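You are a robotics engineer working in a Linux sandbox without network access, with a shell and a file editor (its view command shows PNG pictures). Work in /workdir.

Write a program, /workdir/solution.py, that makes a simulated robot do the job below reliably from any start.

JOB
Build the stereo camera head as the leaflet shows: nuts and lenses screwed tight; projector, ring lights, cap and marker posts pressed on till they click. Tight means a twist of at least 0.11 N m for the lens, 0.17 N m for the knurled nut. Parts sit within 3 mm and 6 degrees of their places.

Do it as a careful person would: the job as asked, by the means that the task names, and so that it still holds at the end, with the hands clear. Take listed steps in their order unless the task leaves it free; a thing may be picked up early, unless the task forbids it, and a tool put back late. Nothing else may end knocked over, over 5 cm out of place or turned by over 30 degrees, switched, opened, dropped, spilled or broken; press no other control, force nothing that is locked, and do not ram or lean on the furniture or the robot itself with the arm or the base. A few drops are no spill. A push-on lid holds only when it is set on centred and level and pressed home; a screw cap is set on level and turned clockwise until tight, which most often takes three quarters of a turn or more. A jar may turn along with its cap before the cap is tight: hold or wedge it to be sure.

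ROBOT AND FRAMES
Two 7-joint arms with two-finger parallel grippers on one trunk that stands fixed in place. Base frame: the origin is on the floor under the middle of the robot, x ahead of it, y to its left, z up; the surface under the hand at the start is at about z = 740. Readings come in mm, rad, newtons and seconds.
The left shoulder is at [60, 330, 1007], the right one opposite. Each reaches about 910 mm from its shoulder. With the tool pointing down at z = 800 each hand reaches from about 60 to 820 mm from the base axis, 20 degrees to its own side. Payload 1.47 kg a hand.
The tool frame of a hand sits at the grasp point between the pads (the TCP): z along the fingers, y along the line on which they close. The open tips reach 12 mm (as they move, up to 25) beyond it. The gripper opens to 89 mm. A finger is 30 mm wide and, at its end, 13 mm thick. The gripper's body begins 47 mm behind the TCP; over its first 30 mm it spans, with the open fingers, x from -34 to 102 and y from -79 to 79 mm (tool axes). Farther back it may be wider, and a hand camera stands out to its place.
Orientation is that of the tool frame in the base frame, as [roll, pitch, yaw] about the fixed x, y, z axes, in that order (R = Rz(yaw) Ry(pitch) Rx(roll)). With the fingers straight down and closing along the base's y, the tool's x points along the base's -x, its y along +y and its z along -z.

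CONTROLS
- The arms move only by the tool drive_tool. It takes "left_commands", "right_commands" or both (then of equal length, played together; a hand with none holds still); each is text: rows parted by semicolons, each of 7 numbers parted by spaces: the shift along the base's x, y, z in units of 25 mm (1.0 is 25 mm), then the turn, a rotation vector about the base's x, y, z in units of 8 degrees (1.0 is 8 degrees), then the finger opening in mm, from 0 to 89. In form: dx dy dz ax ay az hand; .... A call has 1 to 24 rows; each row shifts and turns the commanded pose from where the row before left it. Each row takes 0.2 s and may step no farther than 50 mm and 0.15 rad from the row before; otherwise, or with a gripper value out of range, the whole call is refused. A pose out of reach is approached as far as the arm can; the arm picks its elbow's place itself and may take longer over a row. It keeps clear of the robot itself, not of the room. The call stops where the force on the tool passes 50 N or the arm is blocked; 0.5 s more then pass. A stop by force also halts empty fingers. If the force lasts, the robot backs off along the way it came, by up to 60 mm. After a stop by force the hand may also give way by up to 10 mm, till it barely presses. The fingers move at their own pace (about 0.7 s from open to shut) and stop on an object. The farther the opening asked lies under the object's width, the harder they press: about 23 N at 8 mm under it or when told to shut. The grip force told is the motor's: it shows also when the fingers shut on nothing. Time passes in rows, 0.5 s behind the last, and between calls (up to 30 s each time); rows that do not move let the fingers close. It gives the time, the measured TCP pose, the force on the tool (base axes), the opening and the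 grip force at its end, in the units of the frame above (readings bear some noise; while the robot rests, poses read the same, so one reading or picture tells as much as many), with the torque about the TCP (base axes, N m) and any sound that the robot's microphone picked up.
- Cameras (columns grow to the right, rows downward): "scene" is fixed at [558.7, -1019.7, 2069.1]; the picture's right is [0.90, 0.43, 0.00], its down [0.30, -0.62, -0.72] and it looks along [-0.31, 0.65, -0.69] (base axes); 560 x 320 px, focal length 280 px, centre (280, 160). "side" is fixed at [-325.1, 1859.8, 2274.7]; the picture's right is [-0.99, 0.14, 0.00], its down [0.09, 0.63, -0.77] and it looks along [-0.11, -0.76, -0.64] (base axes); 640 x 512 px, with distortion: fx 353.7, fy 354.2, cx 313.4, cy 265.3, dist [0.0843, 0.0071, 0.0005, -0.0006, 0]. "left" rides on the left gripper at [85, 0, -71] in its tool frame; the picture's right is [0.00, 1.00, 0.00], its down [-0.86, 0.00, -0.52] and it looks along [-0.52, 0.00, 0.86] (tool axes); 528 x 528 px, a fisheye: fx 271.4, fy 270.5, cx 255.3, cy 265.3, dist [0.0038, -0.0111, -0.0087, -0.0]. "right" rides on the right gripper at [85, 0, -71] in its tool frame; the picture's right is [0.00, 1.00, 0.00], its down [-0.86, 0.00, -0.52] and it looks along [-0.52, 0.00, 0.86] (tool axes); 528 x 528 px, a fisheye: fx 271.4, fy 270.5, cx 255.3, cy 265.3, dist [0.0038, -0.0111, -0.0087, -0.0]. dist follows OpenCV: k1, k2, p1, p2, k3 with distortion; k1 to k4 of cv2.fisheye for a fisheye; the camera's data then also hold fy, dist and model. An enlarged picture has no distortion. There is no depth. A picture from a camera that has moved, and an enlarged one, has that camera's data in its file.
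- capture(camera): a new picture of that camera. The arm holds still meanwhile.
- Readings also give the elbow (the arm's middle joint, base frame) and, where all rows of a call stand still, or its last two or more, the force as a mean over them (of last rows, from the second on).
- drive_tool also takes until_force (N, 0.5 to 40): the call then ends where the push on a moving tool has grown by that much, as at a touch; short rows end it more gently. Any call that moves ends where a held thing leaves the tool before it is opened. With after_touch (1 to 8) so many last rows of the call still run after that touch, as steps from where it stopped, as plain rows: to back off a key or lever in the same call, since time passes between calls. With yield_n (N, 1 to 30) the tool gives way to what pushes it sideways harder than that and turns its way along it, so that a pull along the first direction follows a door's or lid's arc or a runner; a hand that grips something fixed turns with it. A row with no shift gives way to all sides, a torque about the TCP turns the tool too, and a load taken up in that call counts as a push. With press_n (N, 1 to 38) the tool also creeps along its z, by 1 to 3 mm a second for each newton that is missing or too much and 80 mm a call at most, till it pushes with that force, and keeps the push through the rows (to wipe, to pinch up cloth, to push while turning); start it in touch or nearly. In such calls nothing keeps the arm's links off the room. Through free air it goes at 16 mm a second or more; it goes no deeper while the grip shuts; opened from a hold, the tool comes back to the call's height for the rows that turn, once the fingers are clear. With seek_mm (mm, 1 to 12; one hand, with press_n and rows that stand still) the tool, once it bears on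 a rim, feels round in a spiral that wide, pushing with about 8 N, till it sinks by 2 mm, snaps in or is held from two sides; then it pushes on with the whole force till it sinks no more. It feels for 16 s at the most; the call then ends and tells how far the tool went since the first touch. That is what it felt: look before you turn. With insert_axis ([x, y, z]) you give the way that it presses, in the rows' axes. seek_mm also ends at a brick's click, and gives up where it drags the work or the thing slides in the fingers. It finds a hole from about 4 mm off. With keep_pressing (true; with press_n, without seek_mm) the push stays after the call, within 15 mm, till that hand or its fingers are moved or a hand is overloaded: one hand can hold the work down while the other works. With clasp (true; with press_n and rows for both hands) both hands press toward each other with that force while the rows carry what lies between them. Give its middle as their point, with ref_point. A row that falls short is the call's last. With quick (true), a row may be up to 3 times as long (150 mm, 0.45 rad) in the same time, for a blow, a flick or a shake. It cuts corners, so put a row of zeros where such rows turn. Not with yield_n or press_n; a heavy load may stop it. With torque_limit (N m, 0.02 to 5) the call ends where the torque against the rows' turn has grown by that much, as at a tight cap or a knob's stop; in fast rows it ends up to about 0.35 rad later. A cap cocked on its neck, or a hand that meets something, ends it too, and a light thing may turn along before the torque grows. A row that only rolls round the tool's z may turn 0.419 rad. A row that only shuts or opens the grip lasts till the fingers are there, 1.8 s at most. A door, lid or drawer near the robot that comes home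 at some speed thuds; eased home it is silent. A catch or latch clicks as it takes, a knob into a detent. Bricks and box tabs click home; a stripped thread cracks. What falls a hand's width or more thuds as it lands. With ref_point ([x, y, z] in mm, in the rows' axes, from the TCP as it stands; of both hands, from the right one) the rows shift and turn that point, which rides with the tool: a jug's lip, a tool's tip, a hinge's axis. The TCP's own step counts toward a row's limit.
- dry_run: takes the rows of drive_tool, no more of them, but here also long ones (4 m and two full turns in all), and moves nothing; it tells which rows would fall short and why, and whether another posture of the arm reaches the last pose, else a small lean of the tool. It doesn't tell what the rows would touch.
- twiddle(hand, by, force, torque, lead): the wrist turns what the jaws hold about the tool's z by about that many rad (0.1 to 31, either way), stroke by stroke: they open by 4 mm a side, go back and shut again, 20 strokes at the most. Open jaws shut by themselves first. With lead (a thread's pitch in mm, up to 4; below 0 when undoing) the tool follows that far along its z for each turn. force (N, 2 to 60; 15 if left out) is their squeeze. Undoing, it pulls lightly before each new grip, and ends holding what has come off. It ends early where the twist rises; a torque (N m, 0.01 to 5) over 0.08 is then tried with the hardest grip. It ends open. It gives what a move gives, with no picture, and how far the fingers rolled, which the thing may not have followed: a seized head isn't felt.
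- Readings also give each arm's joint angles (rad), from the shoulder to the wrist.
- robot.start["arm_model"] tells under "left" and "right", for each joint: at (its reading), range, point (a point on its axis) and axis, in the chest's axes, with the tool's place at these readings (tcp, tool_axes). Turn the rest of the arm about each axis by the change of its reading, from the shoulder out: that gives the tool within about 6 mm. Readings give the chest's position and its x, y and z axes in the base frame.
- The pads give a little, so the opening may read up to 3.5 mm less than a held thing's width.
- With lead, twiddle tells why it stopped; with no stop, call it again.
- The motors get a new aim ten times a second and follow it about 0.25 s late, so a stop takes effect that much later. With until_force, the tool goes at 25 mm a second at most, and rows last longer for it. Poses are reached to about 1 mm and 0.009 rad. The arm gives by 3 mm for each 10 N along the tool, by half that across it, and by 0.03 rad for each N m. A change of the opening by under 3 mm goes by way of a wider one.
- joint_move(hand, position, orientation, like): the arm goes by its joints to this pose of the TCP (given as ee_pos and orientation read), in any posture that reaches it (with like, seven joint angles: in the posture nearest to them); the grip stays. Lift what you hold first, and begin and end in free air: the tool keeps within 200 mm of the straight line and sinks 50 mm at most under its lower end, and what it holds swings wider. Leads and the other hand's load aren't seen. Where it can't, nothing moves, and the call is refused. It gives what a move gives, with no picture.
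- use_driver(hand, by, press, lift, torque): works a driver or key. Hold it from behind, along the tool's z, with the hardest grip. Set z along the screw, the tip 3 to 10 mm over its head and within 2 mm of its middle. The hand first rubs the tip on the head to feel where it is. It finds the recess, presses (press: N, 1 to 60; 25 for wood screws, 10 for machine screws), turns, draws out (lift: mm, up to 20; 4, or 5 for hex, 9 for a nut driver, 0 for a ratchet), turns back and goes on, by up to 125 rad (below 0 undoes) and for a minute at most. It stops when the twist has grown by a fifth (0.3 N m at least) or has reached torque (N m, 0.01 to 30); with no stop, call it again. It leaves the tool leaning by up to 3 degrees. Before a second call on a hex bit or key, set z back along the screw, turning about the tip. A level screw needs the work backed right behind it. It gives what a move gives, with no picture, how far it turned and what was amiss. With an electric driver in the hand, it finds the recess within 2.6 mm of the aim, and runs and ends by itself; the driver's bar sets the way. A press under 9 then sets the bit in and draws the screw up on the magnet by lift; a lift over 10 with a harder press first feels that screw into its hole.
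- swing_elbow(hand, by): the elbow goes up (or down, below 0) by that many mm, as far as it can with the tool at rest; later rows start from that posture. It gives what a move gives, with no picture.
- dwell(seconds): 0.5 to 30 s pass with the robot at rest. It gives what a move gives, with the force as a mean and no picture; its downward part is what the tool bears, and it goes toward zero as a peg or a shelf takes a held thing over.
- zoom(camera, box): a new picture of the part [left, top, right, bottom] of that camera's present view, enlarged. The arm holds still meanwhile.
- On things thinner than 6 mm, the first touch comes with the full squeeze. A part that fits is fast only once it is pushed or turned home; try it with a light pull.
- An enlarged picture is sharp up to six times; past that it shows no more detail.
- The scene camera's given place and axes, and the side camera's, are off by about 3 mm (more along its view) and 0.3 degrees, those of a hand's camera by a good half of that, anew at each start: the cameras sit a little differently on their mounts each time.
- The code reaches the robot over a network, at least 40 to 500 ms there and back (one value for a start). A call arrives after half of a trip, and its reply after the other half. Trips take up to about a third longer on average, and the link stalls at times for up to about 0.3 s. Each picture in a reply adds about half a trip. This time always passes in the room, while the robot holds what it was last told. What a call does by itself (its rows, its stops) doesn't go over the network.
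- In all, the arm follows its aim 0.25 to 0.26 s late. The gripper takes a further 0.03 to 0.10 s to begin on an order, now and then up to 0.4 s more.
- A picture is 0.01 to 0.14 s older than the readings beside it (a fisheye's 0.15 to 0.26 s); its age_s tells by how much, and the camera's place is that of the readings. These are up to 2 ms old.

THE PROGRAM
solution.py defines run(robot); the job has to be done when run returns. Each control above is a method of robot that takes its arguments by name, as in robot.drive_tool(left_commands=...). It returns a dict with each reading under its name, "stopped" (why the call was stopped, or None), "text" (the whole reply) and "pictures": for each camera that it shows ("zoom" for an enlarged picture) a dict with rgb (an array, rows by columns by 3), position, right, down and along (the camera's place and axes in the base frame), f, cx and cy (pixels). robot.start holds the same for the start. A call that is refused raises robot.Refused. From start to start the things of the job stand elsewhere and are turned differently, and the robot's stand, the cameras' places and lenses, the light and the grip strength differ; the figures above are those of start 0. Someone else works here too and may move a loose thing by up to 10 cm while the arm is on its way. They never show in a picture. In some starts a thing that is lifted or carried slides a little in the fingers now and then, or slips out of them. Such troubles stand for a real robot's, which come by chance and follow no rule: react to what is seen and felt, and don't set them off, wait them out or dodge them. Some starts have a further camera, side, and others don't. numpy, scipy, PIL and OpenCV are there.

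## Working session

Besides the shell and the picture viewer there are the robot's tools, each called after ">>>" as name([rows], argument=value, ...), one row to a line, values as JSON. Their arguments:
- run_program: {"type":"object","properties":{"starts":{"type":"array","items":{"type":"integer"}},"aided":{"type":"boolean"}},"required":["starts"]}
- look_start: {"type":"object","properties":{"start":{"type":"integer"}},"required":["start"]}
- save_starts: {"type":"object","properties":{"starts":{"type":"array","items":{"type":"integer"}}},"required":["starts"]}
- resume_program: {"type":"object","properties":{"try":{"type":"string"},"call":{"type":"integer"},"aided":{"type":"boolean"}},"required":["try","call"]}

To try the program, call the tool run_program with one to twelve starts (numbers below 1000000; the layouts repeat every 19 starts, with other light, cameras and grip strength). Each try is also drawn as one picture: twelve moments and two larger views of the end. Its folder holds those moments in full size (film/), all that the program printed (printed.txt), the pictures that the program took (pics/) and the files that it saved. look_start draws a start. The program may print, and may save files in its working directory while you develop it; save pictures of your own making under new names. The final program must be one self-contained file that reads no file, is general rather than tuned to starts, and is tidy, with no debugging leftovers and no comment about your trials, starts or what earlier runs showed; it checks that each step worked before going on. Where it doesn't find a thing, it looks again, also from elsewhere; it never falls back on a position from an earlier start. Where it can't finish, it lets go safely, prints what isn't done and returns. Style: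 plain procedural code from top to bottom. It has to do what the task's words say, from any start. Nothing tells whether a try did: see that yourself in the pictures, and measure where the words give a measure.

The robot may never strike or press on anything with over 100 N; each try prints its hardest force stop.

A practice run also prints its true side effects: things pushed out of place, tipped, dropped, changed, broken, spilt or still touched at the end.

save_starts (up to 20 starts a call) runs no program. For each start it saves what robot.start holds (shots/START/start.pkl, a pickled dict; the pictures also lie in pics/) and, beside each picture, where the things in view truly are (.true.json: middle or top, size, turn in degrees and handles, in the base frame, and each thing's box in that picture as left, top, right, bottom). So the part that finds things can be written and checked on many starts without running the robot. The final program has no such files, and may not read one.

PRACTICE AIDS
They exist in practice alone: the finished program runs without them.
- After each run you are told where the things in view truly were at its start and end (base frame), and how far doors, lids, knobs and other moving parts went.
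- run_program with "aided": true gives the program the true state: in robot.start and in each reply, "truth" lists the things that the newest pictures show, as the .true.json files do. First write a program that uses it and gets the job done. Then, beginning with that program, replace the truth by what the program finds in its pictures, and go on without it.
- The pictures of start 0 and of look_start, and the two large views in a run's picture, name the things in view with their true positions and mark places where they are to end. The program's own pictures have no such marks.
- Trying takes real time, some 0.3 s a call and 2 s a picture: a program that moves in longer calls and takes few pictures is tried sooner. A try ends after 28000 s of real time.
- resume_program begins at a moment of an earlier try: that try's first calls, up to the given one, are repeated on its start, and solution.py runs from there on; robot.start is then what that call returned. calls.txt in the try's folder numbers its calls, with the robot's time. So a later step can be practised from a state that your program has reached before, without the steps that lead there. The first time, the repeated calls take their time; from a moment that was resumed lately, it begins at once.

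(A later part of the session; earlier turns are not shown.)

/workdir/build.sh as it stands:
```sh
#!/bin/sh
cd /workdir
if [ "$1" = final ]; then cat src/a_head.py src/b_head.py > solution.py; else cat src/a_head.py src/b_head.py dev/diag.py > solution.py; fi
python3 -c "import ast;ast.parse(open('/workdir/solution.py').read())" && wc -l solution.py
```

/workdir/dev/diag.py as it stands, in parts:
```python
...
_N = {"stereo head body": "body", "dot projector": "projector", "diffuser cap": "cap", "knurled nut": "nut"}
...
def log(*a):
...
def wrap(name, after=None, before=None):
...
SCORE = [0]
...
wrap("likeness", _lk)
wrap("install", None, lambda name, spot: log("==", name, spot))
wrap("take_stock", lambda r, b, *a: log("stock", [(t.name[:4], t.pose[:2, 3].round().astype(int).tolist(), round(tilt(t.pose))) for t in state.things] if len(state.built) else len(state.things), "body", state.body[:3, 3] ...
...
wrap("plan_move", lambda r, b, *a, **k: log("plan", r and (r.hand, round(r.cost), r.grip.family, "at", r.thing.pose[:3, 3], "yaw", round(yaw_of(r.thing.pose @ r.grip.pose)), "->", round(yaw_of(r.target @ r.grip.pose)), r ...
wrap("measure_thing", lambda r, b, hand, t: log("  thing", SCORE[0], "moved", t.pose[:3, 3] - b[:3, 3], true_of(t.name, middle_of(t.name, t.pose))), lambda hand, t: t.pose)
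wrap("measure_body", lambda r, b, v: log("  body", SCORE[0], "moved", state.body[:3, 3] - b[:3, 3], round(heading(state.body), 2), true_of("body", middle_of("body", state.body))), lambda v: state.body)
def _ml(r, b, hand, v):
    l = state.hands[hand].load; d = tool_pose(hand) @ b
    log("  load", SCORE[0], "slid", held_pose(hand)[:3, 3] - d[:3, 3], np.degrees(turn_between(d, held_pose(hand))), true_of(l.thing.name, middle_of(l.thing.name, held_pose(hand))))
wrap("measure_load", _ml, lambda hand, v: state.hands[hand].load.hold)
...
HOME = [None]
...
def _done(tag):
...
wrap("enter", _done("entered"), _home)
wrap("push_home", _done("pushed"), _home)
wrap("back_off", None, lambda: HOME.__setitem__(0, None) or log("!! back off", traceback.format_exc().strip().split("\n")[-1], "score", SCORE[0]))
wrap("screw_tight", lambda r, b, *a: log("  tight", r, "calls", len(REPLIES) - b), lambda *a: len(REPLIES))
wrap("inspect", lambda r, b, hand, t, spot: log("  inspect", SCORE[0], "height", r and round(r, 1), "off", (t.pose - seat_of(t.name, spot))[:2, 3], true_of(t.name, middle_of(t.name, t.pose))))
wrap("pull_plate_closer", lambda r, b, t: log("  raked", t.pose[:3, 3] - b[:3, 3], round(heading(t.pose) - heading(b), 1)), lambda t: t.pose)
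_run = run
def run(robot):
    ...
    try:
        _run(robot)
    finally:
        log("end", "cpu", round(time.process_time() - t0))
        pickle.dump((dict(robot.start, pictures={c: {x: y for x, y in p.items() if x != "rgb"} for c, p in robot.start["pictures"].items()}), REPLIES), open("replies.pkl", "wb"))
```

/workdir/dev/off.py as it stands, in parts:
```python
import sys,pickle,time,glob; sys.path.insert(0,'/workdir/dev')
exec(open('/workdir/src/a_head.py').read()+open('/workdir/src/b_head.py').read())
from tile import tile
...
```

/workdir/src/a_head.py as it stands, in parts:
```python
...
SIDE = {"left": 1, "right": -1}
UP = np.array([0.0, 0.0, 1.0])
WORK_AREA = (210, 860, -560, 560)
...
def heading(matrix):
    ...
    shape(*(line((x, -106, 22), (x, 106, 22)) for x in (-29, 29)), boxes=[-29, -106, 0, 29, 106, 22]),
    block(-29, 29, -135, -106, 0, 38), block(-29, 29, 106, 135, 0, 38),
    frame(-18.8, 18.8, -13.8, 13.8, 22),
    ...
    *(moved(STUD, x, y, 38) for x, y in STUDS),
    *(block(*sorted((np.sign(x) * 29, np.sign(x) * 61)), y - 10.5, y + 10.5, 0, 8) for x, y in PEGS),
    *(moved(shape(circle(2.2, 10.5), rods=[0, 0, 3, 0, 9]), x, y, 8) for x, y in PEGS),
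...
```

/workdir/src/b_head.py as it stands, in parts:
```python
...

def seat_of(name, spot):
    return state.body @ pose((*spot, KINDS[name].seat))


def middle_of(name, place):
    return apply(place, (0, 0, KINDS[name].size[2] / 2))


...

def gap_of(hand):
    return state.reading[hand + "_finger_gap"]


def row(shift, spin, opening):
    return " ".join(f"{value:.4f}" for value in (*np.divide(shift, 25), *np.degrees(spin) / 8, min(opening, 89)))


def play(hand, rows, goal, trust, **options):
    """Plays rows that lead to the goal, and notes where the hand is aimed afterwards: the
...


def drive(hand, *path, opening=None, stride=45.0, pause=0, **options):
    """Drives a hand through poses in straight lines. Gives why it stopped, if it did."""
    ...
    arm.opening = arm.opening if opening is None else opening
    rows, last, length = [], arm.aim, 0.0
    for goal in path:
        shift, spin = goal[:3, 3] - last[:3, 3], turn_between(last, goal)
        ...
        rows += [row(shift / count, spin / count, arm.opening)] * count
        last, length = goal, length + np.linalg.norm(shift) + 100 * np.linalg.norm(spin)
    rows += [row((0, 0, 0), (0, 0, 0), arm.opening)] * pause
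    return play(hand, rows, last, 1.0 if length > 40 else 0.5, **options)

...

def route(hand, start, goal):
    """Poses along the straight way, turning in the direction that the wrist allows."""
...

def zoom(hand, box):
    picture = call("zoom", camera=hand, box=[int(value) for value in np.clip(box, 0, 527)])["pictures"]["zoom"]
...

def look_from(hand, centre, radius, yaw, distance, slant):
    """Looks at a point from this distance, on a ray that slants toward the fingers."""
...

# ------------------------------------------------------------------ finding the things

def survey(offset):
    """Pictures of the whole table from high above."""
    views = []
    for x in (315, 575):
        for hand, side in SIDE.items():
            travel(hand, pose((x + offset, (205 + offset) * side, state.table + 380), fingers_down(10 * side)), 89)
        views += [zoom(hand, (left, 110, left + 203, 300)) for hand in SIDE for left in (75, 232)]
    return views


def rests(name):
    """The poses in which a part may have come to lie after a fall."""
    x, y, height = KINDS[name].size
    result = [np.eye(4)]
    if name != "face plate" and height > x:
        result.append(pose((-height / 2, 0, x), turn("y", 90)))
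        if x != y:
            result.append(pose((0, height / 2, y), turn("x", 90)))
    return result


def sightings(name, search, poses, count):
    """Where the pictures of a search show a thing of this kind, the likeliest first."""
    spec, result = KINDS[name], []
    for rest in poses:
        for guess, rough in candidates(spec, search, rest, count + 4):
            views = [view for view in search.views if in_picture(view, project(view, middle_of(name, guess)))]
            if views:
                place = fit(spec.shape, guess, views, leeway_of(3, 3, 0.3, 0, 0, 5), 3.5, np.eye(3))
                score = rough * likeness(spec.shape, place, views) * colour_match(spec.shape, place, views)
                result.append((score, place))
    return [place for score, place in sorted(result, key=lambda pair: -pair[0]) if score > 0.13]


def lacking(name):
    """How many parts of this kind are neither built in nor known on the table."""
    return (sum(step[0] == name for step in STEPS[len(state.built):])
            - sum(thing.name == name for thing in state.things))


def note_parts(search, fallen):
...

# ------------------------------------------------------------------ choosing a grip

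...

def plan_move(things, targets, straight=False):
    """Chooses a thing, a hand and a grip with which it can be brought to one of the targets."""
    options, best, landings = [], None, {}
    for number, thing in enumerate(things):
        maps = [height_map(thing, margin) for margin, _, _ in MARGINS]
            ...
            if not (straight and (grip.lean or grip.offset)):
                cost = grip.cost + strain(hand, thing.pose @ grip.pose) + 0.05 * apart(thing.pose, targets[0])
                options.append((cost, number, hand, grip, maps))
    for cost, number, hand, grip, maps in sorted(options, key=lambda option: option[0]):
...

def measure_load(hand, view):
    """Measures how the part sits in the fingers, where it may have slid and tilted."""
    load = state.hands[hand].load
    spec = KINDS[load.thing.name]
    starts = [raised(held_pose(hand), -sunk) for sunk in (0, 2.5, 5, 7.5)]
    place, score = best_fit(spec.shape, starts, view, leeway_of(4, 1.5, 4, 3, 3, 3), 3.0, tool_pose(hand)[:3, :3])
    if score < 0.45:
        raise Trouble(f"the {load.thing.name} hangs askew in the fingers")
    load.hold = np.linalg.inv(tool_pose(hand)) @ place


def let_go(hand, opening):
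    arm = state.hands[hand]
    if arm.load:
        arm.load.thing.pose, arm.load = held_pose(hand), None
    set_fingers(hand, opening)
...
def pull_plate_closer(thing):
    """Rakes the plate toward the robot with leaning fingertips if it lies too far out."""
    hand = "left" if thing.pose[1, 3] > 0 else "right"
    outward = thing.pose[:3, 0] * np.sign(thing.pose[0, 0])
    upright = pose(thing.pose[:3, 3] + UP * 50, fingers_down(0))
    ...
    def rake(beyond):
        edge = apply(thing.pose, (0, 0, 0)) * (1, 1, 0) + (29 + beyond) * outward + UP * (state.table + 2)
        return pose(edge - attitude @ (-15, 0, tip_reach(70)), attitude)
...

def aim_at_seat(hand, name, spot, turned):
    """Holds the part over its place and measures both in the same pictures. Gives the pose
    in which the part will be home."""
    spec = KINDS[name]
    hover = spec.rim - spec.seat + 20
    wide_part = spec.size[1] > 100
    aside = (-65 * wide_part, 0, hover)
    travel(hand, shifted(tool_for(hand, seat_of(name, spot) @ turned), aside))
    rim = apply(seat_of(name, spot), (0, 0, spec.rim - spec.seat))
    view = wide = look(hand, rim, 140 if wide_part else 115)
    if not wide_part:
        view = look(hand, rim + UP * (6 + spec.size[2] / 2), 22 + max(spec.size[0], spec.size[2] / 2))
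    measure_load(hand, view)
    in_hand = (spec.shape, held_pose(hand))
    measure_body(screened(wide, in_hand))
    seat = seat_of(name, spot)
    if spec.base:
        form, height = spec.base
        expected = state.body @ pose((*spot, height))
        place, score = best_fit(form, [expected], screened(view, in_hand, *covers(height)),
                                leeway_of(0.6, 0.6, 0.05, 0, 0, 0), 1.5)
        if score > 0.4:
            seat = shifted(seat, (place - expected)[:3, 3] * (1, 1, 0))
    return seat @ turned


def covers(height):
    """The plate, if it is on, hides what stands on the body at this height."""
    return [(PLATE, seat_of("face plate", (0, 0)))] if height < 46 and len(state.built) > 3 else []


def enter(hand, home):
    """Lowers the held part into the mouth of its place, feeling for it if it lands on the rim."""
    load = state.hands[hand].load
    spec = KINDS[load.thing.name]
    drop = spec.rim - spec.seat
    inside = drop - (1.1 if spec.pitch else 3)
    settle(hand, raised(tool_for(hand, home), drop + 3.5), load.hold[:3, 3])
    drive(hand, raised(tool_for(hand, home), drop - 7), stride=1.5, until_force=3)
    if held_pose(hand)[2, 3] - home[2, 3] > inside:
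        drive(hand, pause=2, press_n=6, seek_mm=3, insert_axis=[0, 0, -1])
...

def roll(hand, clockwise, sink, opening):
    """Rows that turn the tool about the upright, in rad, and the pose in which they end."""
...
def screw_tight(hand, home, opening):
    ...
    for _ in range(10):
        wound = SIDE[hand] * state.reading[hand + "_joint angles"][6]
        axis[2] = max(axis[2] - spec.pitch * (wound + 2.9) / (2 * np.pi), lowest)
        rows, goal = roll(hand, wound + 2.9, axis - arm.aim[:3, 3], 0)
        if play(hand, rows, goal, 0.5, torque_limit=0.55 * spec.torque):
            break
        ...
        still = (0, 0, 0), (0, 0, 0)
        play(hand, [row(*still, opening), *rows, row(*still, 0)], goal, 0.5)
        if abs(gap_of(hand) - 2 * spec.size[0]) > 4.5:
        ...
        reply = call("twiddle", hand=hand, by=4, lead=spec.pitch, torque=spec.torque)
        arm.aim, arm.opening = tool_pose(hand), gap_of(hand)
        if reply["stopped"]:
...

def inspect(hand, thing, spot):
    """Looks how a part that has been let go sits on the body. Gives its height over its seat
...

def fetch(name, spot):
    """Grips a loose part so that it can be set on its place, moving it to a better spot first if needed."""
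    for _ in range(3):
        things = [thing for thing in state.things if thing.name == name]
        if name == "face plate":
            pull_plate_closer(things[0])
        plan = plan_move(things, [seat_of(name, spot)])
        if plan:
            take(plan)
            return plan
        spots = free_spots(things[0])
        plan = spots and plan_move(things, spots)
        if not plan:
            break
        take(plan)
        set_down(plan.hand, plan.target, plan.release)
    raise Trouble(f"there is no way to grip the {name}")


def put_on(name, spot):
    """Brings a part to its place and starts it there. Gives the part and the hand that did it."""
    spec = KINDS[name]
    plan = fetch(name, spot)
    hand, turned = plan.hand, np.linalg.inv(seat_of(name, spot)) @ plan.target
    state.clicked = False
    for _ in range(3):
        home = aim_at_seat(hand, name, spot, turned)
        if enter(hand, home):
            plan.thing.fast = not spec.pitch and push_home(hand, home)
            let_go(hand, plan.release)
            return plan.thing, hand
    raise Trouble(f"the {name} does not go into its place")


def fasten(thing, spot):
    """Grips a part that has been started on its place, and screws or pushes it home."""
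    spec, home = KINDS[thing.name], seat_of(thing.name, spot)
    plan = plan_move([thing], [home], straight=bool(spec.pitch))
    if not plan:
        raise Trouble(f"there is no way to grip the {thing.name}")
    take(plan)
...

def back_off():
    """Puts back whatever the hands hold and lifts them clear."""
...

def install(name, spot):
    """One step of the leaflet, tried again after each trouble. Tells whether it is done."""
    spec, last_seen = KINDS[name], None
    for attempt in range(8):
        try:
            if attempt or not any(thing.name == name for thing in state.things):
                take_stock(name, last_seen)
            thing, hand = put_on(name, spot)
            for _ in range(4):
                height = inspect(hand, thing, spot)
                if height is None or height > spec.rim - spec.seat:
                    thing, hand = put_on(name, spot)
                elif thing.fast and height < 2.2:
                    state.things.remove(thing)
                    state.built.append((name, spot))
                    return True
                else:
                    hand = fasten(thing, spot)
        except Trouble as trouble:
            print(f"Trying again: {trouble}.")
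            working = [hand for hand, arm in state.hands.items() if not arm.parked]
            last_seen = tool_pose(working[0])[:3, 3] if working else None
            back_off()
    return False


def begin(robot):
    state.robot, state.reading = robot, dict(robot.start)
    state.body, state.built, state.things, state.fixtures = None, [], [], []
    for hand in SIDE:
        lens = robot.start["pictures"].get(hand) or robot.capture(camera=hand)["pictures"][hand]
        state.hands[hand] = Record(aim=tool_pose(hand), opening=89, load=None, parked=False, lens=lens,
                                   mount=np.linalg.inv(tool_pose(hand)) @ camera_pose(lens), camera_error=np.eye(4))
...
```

```bash
cd /workdir && python3 - <<'EOF'
p='/workdir/src/a_head.py'; s=open(p).read()
def rep(a,b,n=1):
    global s
    assert s.count(a)>=1,a
    s=s.replace(a,b) if n==0 else s.replace(a,b,n)
rep('block(-29, 29, -135, -106, 0, 38), block(-29, 29, 106, 135, 0, 38)','block(-29, 29, -134.9, -105.6, 0, 38), block(-29, 29, 105.6, 134.9, 0, 38)')
rep('np.sign(x) * 61)), y - 10.5, y + 10.5, 0, 8)','np.sign(x) * 60.8)), y - 10.6, y + 10.6, 0, 8)')
open(p,'w').write(s)

p='/workdir/src/b_head.py'; s=open(p).read()
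def between(a,b,new):
    global s
    i=s.index(a); j=s.index(b,i) if b else len(s)
    s=s[:i]+new+s[j:]
rep('''def middle_of(name, place):
    return apply(place, (0, 0, KINDS[name].size[2] / 2))
''','''def middle_of(spec, place):
    return apply(place, (0, 0, spec.size[2] / 2))
''')
between('def gap_of(hand)','def row(','''def gap_of(hand):
    return state.reading[hand + "_finger_gap"]


def joints_of(hand):
    return state.reading[hand + "_joint angles"]


''')
between('def play(','def drive(','''def play(hand, rows, goal, **options):
    """Plays rows that lead to the goal, and notes where the hand is aimed afterwards: each landing
    is a little off by chance, so the aim is taken from several. Gives why it stopped, if it did."""
    arm = state.hands[hand]
    for first in range(0, len(rows), 24):
        reply = call("drive_tool", **{hand + "_commands": ";".join(rows[first:first + 24])}, **options)
        if reply["stopped"]:
            break
    arm.landings = 1 if reply["stopped"] or "press_n" in options else arm.landings + 1
    trust = 0.0 if "out of reach" in reply["text"] and arm.landings > 1 else max(1 / arm.landings, 0.25)
    arm.aim = twisted(goal, trust * twist_to(goal, tool_pose(hand)))
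    if arm.load and (gap_of(hand) < 5 or "left the tool" in str(reply["stopped"])):
        name, arm.load = arm.load.thing.name, None
        raise Trouble(f"the {name} slipped out of the fingers")
    return reply["stopped"]


''')
rep('''    rows, last, length = [], arm.aim, 0.0
''','''    rows, last = [], arm.aim
''')
rep('''        last, length = goal, length + np.linalg.norm(shift) + 100 * np.linalg.norm(spin)
''','''        last = goal
''')
rep('''play(hand, rows, last, 1.0 if length > 40 else 0.5, **options)''','play(hand, rows, last, **options)')
between('def route(','def zoom(','''def route(hand, goal):
    """Poses along the straight way, turning in the direction that the wrist allows."""
    start = state.hands[hand].aim
    wound = wrist_turn(hand, start)
    wound += 360 * round((np.degrees(joints_of(hand)[6]) + 182 - wound) / 360)
    swing = SIDE[hand] * (wrist_turn(hand, goal) - wound) + bearing(hand, goal) - bearing(hand, start)
    lean = turn_between(start, pose(goal[:3, 3], turn("z", -swing) @ goal[:3, :3]))
    shift = goal[:3, 3] - start[:3, 3]
    count = int(max(np.linalg.norm(shift) / 35, (np.radians(abs(swing)) + np.linalg.norm(lean)) / 0.135)) + 1
    return [pose(start[:3, 3] + share * shift,
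                 turn("z", share * swing) @ Rotation.from_rotvec(share * lean).as_matrix() @ start[:3, :3])
            for share in np.linspace(0, 1, count + 1)]


def cross(hand, goal, opening=None):
    """Goes up, and across till it is over a pose, with the hand and its load clear of all things."""
    arm = state.hands[hand]
    path = route(hand, goal)
    if state.body is not None:
        points = hand_points(round(gap_of(hand)), round(opening or arm.opening))
        if arm.load:
            points = np.vstack([points, apply(arm.load.hold, part_points(arm.load.thing.name))])
        heights = height_map(arm.load and arm.load.thing, 16)
        if apart(arm.aim, goal) > 30:
            heights = np.maximum(heights, state.table + 45)
        level = max(place[2, 3] + 10 - room_under(points, place, heights) for place in path)
        path = [raised(place, max(level - place[2, 3], 0)) for place in path]
    if path[0][2, 3] > arm.aim[2, 3] + 2 and drive(hand, path[0], stride=20):
        raise Trouble("the hand was stopped on its way up")
    if drive(hand, *path[1:], opening=opening, pause=1):
        raise Trouble("the hand was stopped on its way")


def park(hand):
    """Takes a hand out of the way. A lifted elbow keeps the shoulder off the end of its range."""
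    arm, side = state.hands[hand], SIDE[hand]
    if not arm.parked:
        cross(hand, pose((380, 350 * side, state.table + 260), fingers_down(70 * side)))
        if abs(joints_of(hand)[0]) > 0.8:
            call("swing_elbow", hand=hand, by=200)
            arm.aim, arm.landings = tool_pose(hand), 1
        arm.parked = True


def travel(hand, goal, opening=None, must_arrive=True):
    """Goes up, across and down to a pose."""
    arm = state.hands[hand]
    arm.parked, state.worker = False, hand
    cross(hand, goal, opening)
    if abs(joints_of(hand)[0]) > 2.6:
        park(hand)
        arm.parked = False
        cross(hand, goal, opening)
    if apart(tool_pose(hand), goal) > 8:
        if must_arrive:
            raise Trouble("the arm does not reach that far")
    elif arm.aim[2, 3] > goal[2, 3] + 2 and drive(hand, goal, stride=20, pause=1):
        raise Trouble("the hand was stopped on its way down")


def make_way_for(hand):
    park("left" if hand == "right" else "right")


def nearer_hand(point):
    return "left" if point[1] > 0 else "right"


''')
between('def look_from(','# ------------------------------------------------------------------ finding','''def look_from(hand, centre, radius, wrist, distance, slant):
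    """Looks at a point from this distance, with this turn of the wrist, on a ray that slants
    toward the fingers."""
    attitude = fingers_down(SIDE[hand] * wrist + bearing(hand, pose(centre)))
    ray = np.array([-np.sin(np.radians(slant)), 0, np.cos(np.radians(slant))])
    goal = pose(centre - attitude @ (state.hands[hand].mount[:3, 3] + distance * ray), attitude)
    inward = (shoulder_of(hand) - goal[:3, 3]) * (1, 1, 0)
    while spare_reach(hand, goal) < 30 and np.linalg.norm(inward) > 300:
        goal = shifted(goal, 0.02 * inward)
        inward *= 0.98
    goal = raised(goal, max(15 - room_under(hand_points(89), goal, height_map(margin=16)), 0))
    make_way_for(hand)
    travel(hand, goal, 89, must_arrive=False)
    return look(hand, centre, radius)


''')
between('def survey(','# ------------------------------------------------------------------ choosing a grip','''def survey(offset):
    """Pictures of the whole table from high above."""
    views = []
    for x in (315, 575):
        for hand, side in SIDE.items():
            above = pose((x + offset, (205 + offset) * side, state.table + 380), fingers_down(15 * side))
            travel(hand, above, 89, must_arrive=False)
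        views += [zoom(hand, (left, 110, left + 203, 300)) for hand in SIDE for left in (75, 232)]
    return Record(views=views, area=WORK_AREA, maps={})


def rests(name, fallen):
    """The poses in which a part stands at first, or in which it may lie after a fall."""
    x, y, height = KINDS[name].size
    if not fallen:
        return [pose((0, 0, 8 if name == "marker post" else 0))]
    result = [np.eye(4), pose((0, 0, 46 if plate_is_on() else 22))]
    if name != "face plate" and height > x:
        result.append(pose((-height / 2, 0, x), turn("y", 90)))
        if x != y:
            result.append(pose((0, height / 2, y), turn("x", 90)))
    return result


def sightings(spec, search, poses, count):
    """Where the pictures of a search show a thing of this kind, the likeliest first."""
    result = []
    for rest in poses:
        for guess, rough in candidates(spec, search, rest, count + 4):
            views = [view for view in search.views if in_picture(view, project(view, middle_of(spec, guess)))]
            if views:
                place = fit(spec.shape, guess, views, resting_leeway(guess), 3.5)
                score = rough * likeness(spec.shape, place, views) * colour_match(spec.shape, place, views)
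                result.append((score, place))
    return [place for score, place in sorted(result, key=lambda pair: -pair[0]) if score > 0.13]


def resting_leeway(place):
    """A standing thing can only be elsewhere or turned; a lying one may also be a little off level."""
    return leeway_of(5, 5, 0, 0, 0, 5) if tilt(place) < 1 else leeway_of(5, 5, 1, 2, 2, 5)


def known(name):
    return [thing for thing in state.things if thing.name == name]


def lacking(name):
    """How many parts of this kind are neither built in nor known to lie somewhere."""
    return sum(step[0] == name for step in STEPS[len(state.built):]) - len(known(name))


def note_parts(search, names, fallen=False):
    """Adds the lacking parts that a search shows to the known ones."""
    for name in filter(lacking, names):
        spec = KINDS[name]
        for place in sightings(spec, search, rests(name, fallen), lacking(name)):
            on_rack = name == "marker post" and not fallen
            foot = apply(place, part_points(name))[:, 2].min()
            if lacking(name) and height_at(height_map(), middle_of(spec, place)) < foot + (13 if on_rack else 4):
                state.things.append(Record(name=name, pose=place, fast=False))
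                if on_rack:
                    state.fixtures.append((RACK, pose(place[:3, 3], state.body[:3, :3])))


def find_body(search):
    """Takes the body's pose from a search, if it shows there."""
    form = assembly()
    for place in sightings(kind(form, (29, 135, 54), 360), search, [np.eye(4)], 0)[:1]:
        if state.body is not None and place[:3, 0] @ state.body[:3, 0] < 0:
            place = fit(form, place @ pose((0, 0, 0), turn("z", 180)), search.views, resting_leeway(place), 3.5)
        state.body = place


def calibrate():
    """Looks at the body from all sides with both hands to learn how their cameras sit."""
    views = [look_from(hand, state.body[:3, 3] + (0, 20 * side, 22), 150, wrist, 220, 10)
             for hand, side in SIDE.items() for wrist in (70, 185, 300)]
    state.body = level(fit_cameras(views, state.body))


def level(place):
    """The pose laid flat on the table."""
    return pose((*place[:2, 3], state.table), turn("z", heading(place)))


def take_stock(name, spot, last_seen):
    """Finds the body and the loose parts anew, looking again from elsewhere for the part that is needed."""
    for offset in (0, 50, -40):
        search, first_time = survey(offset), state.body is None
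        find_body(search)
        if state.body is None:
            continue
        state.things = []
        note_parts(search, KINDS)
        if first_time:
            calibrate()
            state.things, state.fixtures, search.maps = [], [], {}
            note_parts(search, KINDS)
        if lacking(name) and last_seen is not None and look_on_seat(name, spot):
            return
        if lacking(name) and last_seen is not None:
            look_round(name, last_seen)
        note_parts(search, [name], fallen=True)
        if not lacking(name) or known(name) and offset:
            return
    raise Trouble(f"the {'body' if state.body is None else name} is nowhere to be seen")


def look_on_seat(name, spot):
    """Looks whether a part that has been lost sight of is on its place already."""
    spec, seat = KINDS[name], seat_of(name, spot)
    view = look_from(nearer_hand(seat[:3, 3]), middle_of(spec, seat), max(90, spec.size[1]), 120, 170, 25)
    thing = Record(name=name, pose=seat, fast=False)
    try:
        inspect(view, thing, spot)
    except Trouble:
        return False
    if colour_match(spec.shape, thing.pose, [view]) > 0.5:
        state.things.append(thing)
    return bool(on_seat(name, spot))


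def on_seat(name, spot):
    """The known parts of this kind that sit on this place, well or badly."""
    return [thing for thing in known(name) if apart(thing.pose, seat_of(name, spot)) < 12]


def look_round(name, point):
    """Searches closely, from three sides, round the point where a part was last."""
    centre = np.array([point[0], point[1], state.table])
    views = [look_from(nearer_hand(point), centre, 170, wrist, 280, 10) for wrist in (70, 170, 270)]
    search = Record(views=views, area=np.repeat(centre[:2], 2) + (-150, 150, -150, 150), maps={})
    for fallen in (False, True):
        note_parts(search, [name], fallen)


def measure_body(view, form):
    """The body slides easily, so it is measured again whenever it is about to be worked on."""
    place, score = best_fit(form, nudged(state.body, 8), view, leeway_of(10, 10, 0.1, 0, 0, 3), 6.0, enough=0.58)
    if score < 0.5:
        raise Trouble("the body is not where it was")
    state.body = level(place)


def measure_thing(hand, thing):
    spec = KINDS[thing.name]
    view = look(hand, middle_of(spec, thing.pose), 14 + max(spec.size[1], 0.55 * spec.size[2], 25))
    view = screened(view, (assembly(), state.body))
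    place, score = best_fit(spec.shape, nudged(thing.pose, 4), view, resting_leeway(thing.pose), 4.0, enough=0.65)
    if score < 0.55:
        raise Trouble(f"the {thing.name} is not where it was")
    thing.pose = place


def inspect(view, thing, spot):
    """Measures how a part that has been let go sits on the body. Gives its height over its seat
    if it is centred and upright there, else None."""
    spec = KINDS[thing.name]
    if thing.name == "face plate":
        measure_body(view, shape(assembly(), moved(PLATE, 0, 0, spec.seat)))
    else:
        measure_body(screened(view, (spec.shape, thing.pose)), assembly())
    seat, view = seat_of(thing.name, spot), screened(view, (assembly(), state.body))
    expected = thing.pose[2, 3] - seat[2, 3]
    heights = sorted(np.arange(0, spec.rim - spec.seat + 3, 2.5), key=lambda height: abs(height - expected))
    starts = [pose(seat[:3, 3] + UP * height, thing.pose[:3, :3]) for height in heights]
    thing.pose, score = best_fit(spec.shape, starts, view, leeway_of(4, 4, 4, 3, 3, 3), 3.0)
    if score < 0.5:
        raise Trouble(f"the {thing.name} is not where it was put")
    if apart(thing.pose, seat) > 2.7 or tilt(thing.pose) > 5:
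        return None
    centred = pose((*seat[:2, 3], thing.pose[2, 3]), turn("z", heading(thing.pose)))
    thing.pose = fit(spec.shape, centred, [view], leeway_of(0.15, 0.15, 3, 0, 0, 2), 2.0)
    return thing.pose[2, 3] - seat[2, 3]


''')
rep('''def seat_of(name, spot):''','''def plate_is_on():
    return any(name == "face plate" for name, _ in state.built)


def seat_of(name, spot):''')
rep('''def plan_move(things, targets, straight=False):
    """Chooses a thing, a hand and a grip with which it can be brought to one of the targets."""
    options, best, landings = [], None, {}''','''def plan_move(things, targets, straight=False):
    """Chooses one of the things, rather the first, and a hand and a grip with which it can be brought
    to one of the targets. Doubt, after troubles, lets other choices than the easiest have their turn."""
    options, best, landings, chance = [], None, {}, np.random.default_rng(int(state.doubt))''')
rep('''                cost = grip.cost + strain(hand, thing.pose @ grip.pose) + 0.05 * apart(thing.pose, targets[0])
''','''                cost = grip.cost + strain(hand, thing.pose @ grip.pose) + 30 * number + state.doubt * chance.random()
''')
between('def measure_load(','def let_go(','''def measure_load(hand, view):
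    """Measures how the part sits in the fingers, where it may have slid down and tilted."""
    load = state.hands[hand].load
    spec = KINDS[load.thing.name]
    starts = [raised(held_pose(hand), -sunk) for sunk in (0, 2.5, 5, 7.5, 10)]
    for leeway in (leeway_of(0.15, 1.5, 4, 3, 4, 3), leeway_of(4, 1.5, 4, 5, 8, 3)):
        place, score = best_fit(spec.shape, starts, view, leeway, 3.0, enough=0.75,
                                axes=turn("z", yaw_of(tool_pose(hand))), pivot=UP * spec.hold[0])
        if score > 0.55:
            load.hold = np.linalg.inv(tool_pose(hand)) @ place
            return
    raise Trouble(f"the {load.thing.name} hangs askew in the fingers")


''')
rep('''    hand = "left" if thing.pose[1, 3] > 0 else "right"
    outward''','''    hand = nearer_hand(thing.pose[:3, 3])
    outward''')
rep('edge = apply(thing.pose, (0, 0, 0)) * (1, 1, 0)','edge = thing.pose[:3, 3] * (1, 1, 0)')
between('def aim_at_seat(','def roll(','''def aim_at_seat(hand, name, spot, turned):
    """Holds the part over its place and measures both in the same pictures. Gives the pose
    in which the part will be home."""
    spec = KINDS[name]
    wide_part = spec.size[1] > 100
    hover = (-65 * wide_part, 0, spec.rim - spec.seat + 20)
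    travel(hand, shifted(tool_for(hand, seat_of(name, spot) @ turned), hover))
    rim = apply(seat_of(name, spot), (0, 0, spec.rim - spec.seat))
    view = wide = look(hand, rim, 140 if wide_part else 115)
    if not wide_part:
        view = look(hand, rim + UP * (6 + spec.size[2] / 2), 22 + max(spec.size[0], spec.size[2] / 2))
    measure_load(hand, view)
    in_hand = (spec.shape, held_pose(hand))
    measure_body(screened(wide, in_hand), assembly())
    seat = seat_of(name, spot)
    if spec.base:
        form, height = spec.base
        expected = state.body @ pose((*spot, height))
        view = screened(view, in_hand, (PLATE, seat_of("face plate", (0, 0))))
        place, score = best_fit(form, [expected], view, leeway_of(0.6, 0.6, 0, 0, 0, 0), 1.5)
        if score > 0.4:
            seat = shifted(seat, (place - expected)[:3, 3] * (1, 1, 0))
    return seat @ turned


def height_over(hand, home):
    return held_pose(hand)[2, 3] - home[2, 3]


def touch_down(hand, home):
    """Brings the held part just over the mouth of its place, and lowers it a little way or till
    it meets something. Gives its height over home then."""
    arm = state.hands[hand]
    spec = KINDS[arm.load.thing.name]
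    drop = spec.rim - spec.seat
    over = raised(tool_for(hand, home), drop + 3.5)
    path = [raised(arm.aim, max(over[2, 3] - arm.aim[2, 3], 0)), over]
    for _ in range(3):
        if drive(hand, *path, stride=5, until_force=10) or apart(held_pose(hand), home) < 0.8:
            break
        path = [over]
    if apart(held_pose(hand), home) > 4:
        raise Trouble("the hand does not get over the place")
    drive(hand, raised(over, -10.5), stride=1.5, until_force=3)
    return height_over(hand, home)


def enter(hand, home):
    """Sets the held part into the mouth of its place, feeling for it if it lands on the rim. A part
    with a thread sinks in so little that the rim's height is felt first, to tell the two apart."""
    spec = KINDS[state.hands[hand].load.thing.name]
    drop = spec.rim - spec.seat
    inside = drop - 4
    if spec.pitch:
        beside = shifted(home, 4.5 * tool_pose(hand)[:3, 1])
        inside = np.clip(touch_down(hand, beside) - 0.8, drop - 2, drop)
    if any(touch_down(hand, home) < inside for _ in range(3 if spec.pitch else 1)):
        return True
    drive(hand, pause=2, press_n=6, seek_mm=3, insert_axis=[0, 0, -1])
    return height_over(hand, home) < inside


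def push_home(hand, home):
    """Pushes the held part straight down, harder step by step, till it is home. Tells whether it is."""
    arm = state.hands[hand]
    spec = KINDS[arm.load.thing.name]
    for force in (6, 10, 14, 20, 27):
        if height_over(hand, home) < 1.5 and (state.clicked or not spec.clicks):
            break
        if height_over(hand, home) > 9:
            drive(hand, raised(arm.aim, 6 - height_over(hand, home)), stride=3, until_force=force)
        drive(hand, raised(arm.aim, -max(height_over(hand, home), 0) - force / 3), stride=1.5, until_force=force)
    return height_over(hand, home) < 2.5


''')
rep('''SIDE[hand] * state.reading[hand + "_joint angles"][6]''','SIDE[hand] * joints_of(hand)[6]',0)
rep('play(hand, rows, goal, 0.5, torque_limit','play(hand, rows, goal, torque_limit')
rep('row(*still, 0)], goal, 0.5)','row(*still, 0)], goal)')
rep('arm.aim, arm.opening = tool_pose(hand), gap_of(hand)','arm.aim, arm.opening, arm.landings = tool_pose(hand), gap_of(hand), 1')
between('def inspect(hand, thing','def back_off(','''def fetch(name, spot):
    """Grips a loose part so that it can be set on its place, moving it to a better spot first if needed."""
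    seat = seat_of(name, spot)
    for _ in range(3):
        things = on_seat(name, spot) or sorted(known(name), key=lambda thing: -spot[1] * thing.pose[1, 3])
        if name == "face plate":
            pull_plate_closer(things[0])
        plan = plan_move(things, [seat])
        if plan:
            take(plan)
            return plan
        spots = free_spots(things[0])
        plan = spots and plan_move(things, spots)
        if not plan:
            break
        take(plan)
        set_down(plan.hand, plan.target, plan.release)
    raise Trouble(f"there is no way to grip the {name}")


def put_on(name, spot):
    """Brings a part to its place and starts it there; one without a thread is pushed home at once."""
    plan = fetch(name, spot)
    hand, turned = plan.hand, np.linalg.inv(seat_of(name, spot)) @ plan.target
    state.clicked = False
    for _ in range(4):
        home = aim_at_seat(hand, name, spot, turned)
        if enter(hand, home):
            plan.thing.fast = not KINDS[name].pitch and push_home(hand, home)
            state.body = shifted(state.body, (held_pose(hand) - home)[:3, 3] * (1, 1, 0))
            let_go(hand, plan.release)
            return plan.thing
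    raise Trouble(f"the {name} does not go into its place")


def fasten(thing, spot):
    """Grips a part that has been started on its place, and screws or pushes it home."""
    spec, home = KINDS[thing.name], seat_of(thing.name, spot)
    plan = plan_move([thing], [home], straight=bool(spec.pitch))
    if not plan:
        raise Trouble(f"there is no way to grip the {thing.name}")
    take(plan)
    if spec.pitch:
        thing.fast = screw_tight(plan.hand, home, plan.grip.width + 9)
    else:
        state.clicked = False
        thing.fast = push_home(plan.hand, home)
    let_go(plan.hand, plan.opening)


''')
between('def install(','def begin(','''def install(name, spot):
    """One step of the leaflet, tried again after each trouble. Tells whether it is done."""
    spec, last_seen = KINDS[name], None
    for attempt in range(8):
        state.doubt = 12.0 * max(attempt - 1, 0)
        try:
            if attempt or not known(name):
                take_stock(name, spot, last_seen)
            thing = (on_seat(name, spot) or [put_on(name, spot)])[0]
            for _ in range(4):
                view = look(state.worker, middle_of(spec, seat_of(name, spot)), max(90, spec.size[1]))
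                height = inspect(view, thing, spot)
                if height is None or height > spec.rim - spec.seat + 1:
                    thing = put_on(name, spot)
                elif not thing.fast or height > 2:
                    fasten(thing, spot)
                else:
                    state.things = [other for other in state.things if other is not thing]
                    state.built.append((name, spot))
                    return True
            raise Trouble(f"the {name} does not get home")
        except Trouble as trouble:
            print(f"Trying again: {trouble}.")
            last_seen = tool_pose(state.worker)[:3, 3]
            back_off()
    return False


''')
rep('Record(aim=tool_pose(hand), opening=89, load=None, parked=False, lens=lens,','Record(aim=tool_pose(hand), landings=1, opening=89, load=None, parked=False, lens=lens,')
open(p,'w').write(s)
EOF
grep -n "middle_of(\|settle\|covers" src/b_head.py
```

```text
18:def middle_of(spec, place):
295:            views = [view for view in search.views if in_picture(view, project(view, middle_of(spec, guess)))]
324:            if lacking(name) and height_at(height_map(), middle_of(spec, place)) < foot + (13 if on_rack else 4):
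377:    view = look_from(nearer_hand(seat[:3, 3]), middle_of(spec, seat), max(90, spec.size[1]), 120, 170, 25)
412:    view = look(hand, middle_of(spec, thing.pose), 14 + max(spec.size[1], 0.55 * spec.size[2], 25))
808:                view = look(state.worker, middle_of(spec, seat_of(name, spot)), max(90, spec.size[1]))
```

```bash
cd /workdir && python3 - <<'EOF'
p='/workdir/src/b_head.py'; s=open(p).read()
def rep(a,b,n=1):
    global s
    assert s.count(a)>=1,a
    s=s.replace(a,b) if n==0 else s.replace(a,b,n)
def between(a,b,new):
    global s
    i=s.index(a); j=s.index(b,i) if b else len(s)
    s=s[:i]+new+s[j:]
between('def take_stock(','def look_on_seat(','''def take_stock(name, spot, last_seen):
    """Finds the body and the loose parts anew, and looks again from elsewhere for what is lacking."""
    for offset in (0, 50, -40):
        search, first_time = survey(offset), state.body is None
        find_body(search)
        if state.body is None:
            continue
        if first_time:
            note_parts(search, KINDS)
            calibrate()
            state.fixtures, search.maps = [], {}
        if first_time or not offset:
            state.things = []
        note_parts(search, KINDS)
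        if lacking(name) and last_seen is not None:
            if look_on_seat(name, spot):
                return
            look_round(name, last_seen)
        note_parts(search, [name], fallen=True)
        if known(name) and (offset or not any(map(lacking, KINDS))):
            return
    raise Trouble(f"the {'body' if state.body is None else name} is nowhere to be seen")


''')
between('def push_home(','def roll(','''def push_home(hand, home):
    """Pushes the held part straight down, harder step by step, till it is home and has clicked, if it
    is one that clicks. One that bears the hardest push there has clicked unheard. Tells whether it is home."""
    arm = state.hands[hand]
    spec = KINDS[arm.load.thing.name]
    for force in (6, 10, 14, 20, 27):
        if height_over(hand, home) < 1.5 and (state.clicked or not spec.clicks):
            return True
        if height_over(hand, home) > 9:
            drive(hand, raised(arm.aim, 6 - height_over(hand, home)), stride=3, until_force=force)
        drive(hand, raised(arm.aim, -max(height_over(hand, home), 0) - force / 3), stride=1.5, until_force=force)
    return state.clicked or abs(height_over(hand, home)) < 2


''')
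rep('''        state.clicked = False
        thing.fast = push_home(plan.hand, home)''','''        thing.fast = push_home(plan.hand, home)''')
rep('stride=5, until_force=10) or apart','stride=5, until_force=6) or apart')
open(p,'w').write(s)

p='/workdir/dev/diag.py'; s=open(p).read()
rep('middle_of(t.name, t.pose)','middle_of(KINDS[t.name], t.pose)',0)
rep('middle_of(l.thing.name, held_pose(hand))','middle_of(KINDS[l.thing.name], held_pose(hand))')
rep('''wrap("measure_body", lambda r, b, v:''','''wrap("measure_body", lambda r, b, v, f:''')
rep('middle_of("body", state.body))), lambda v: state.body)','state.body[:3, 3] + UP * 27)), lambda v, f: state.body)')
rep('wrap("inspect", lambda r, b, hand, t, spot:','wrap("inspect", lambda r, b, v, t, spot:')
rep('''wrap("push_home", _done("pushed"), _home)''','''wrap("push_home", _done("pushed"), _home)
wrap("park", lambda r, b, hand: b[0] or abs(b[1]) < 1.5 and abs(joints_of(hand)[0]) < 0.8 or log("  parked", hand, "J1", b[1], "->", joints_of(hand)[:3]), lambda hand: (state.hands[hand].parked, joints_of(hand)[0]))
wrap("look_on_seat", lambda r, b, *a: log("  on seat?", r))
wrap("look_round", lambda r, b, name, p: log("  looked round", p, [(t.pose[:3, 3], round(tilt(t.pose))) for t in known(name)]))''')
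rep('''wrap("back_off", None, lambda: HOME.__setitem__(0, None) or log("!! back off", traceback.format_exc().strip().split("\\n")[-1], "score", SCORE[0]))''',
'''STEP = [None]
def _bo():
    HOME[0] = None
    log("!! back off", traceback.format_exc().strip().split("\\n")[-1][19:], "score", SCORE[0], [(t["centre"], t["tilt"]) for t in state.reading.get("truth") or [] if _N.get(t["name"], t["name"]) == STEP[0]])
wrap("back_off", None, _bo)''')
rep('lambda name, spot: log("==", name, spot))','lambda name, spot: STEP.__setitem__(0, name) or log("==", name, spot))')
rep('''        log("end", "cpu", round(time.process_time() - t0))''','''        log("end", "built", len(state.built), "cpu", round(time.process_time() - t0))''')
rep('''        _run(robot)
''','''        _run(robot)
        T = [t for c in ("scene",) for t in robot.capture(camera=c).get("truth") or []]
        log("truth", [(t["name"][:9], t["centre"], t["yaw"], t["tilt"]) for t in T])
''')
open(p,'w').write(s)
EOF
./build.sh; python3 -m pyflakes solution.py 2>/dev/null | head -20; cat dev/t12.py
```

```text
1452 solution.py
exec(open('/workdir/dev/off.py').read())
import multiprocessing as mp
L=pickle.load(open('/workdir/dev/layouts.pkl','rb'))
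def job(n):
    reset(); state.reading={'chest position':[0,0,1007.]}; state.built=[]; out=[]
    state.body=tpose([t for t in L[n] if nm(t)=='body'][0])
    state.things=[Record(name=nm(t),pose=tpose(t)) for t in L[n] if nm(t) in KINDS and nm(t)!='body']
    state.fixtures=[(RACK,pose(t.pose[:3,3])) for t in state.things if t.name=='marker post']
    t0=time.time()
    for name,spot in STEPS:
        th=[t for t in state.things if t.name==name]; p=plan_move(th,[seat_of(name,spot)])
        if p is None:
            q=plan_move(th,free_spots(th[0])) if name!='face plate' else None
            out.append(f"{name}:NONE relay {q and round(q.cost)}"); t=th[0]
        else:
            t=p.thing
            if p.cost>45 or p.grip.lean or p.grip.offset or p.opening-p.grip.width<12: out.append(f"{name}:{p.hand[0]} c{p.cost:.0f} {p.grip.family[1:]} op{p.opening-p.grip.width:.0f}/{p.release-p.grip.width:.0f} sp{spare_reach(p.hand,t.pose@p.grip.pose):.0f}")
        state.things=[x for x in state.things if x is not t]; state.built.append((name,spot))
    return f"{n} {time.time()-t0:.0f}s "+' | '.join(out)
with mp.Pool(2) as P: print('\n'.join(P.map(job,range(19))))
```

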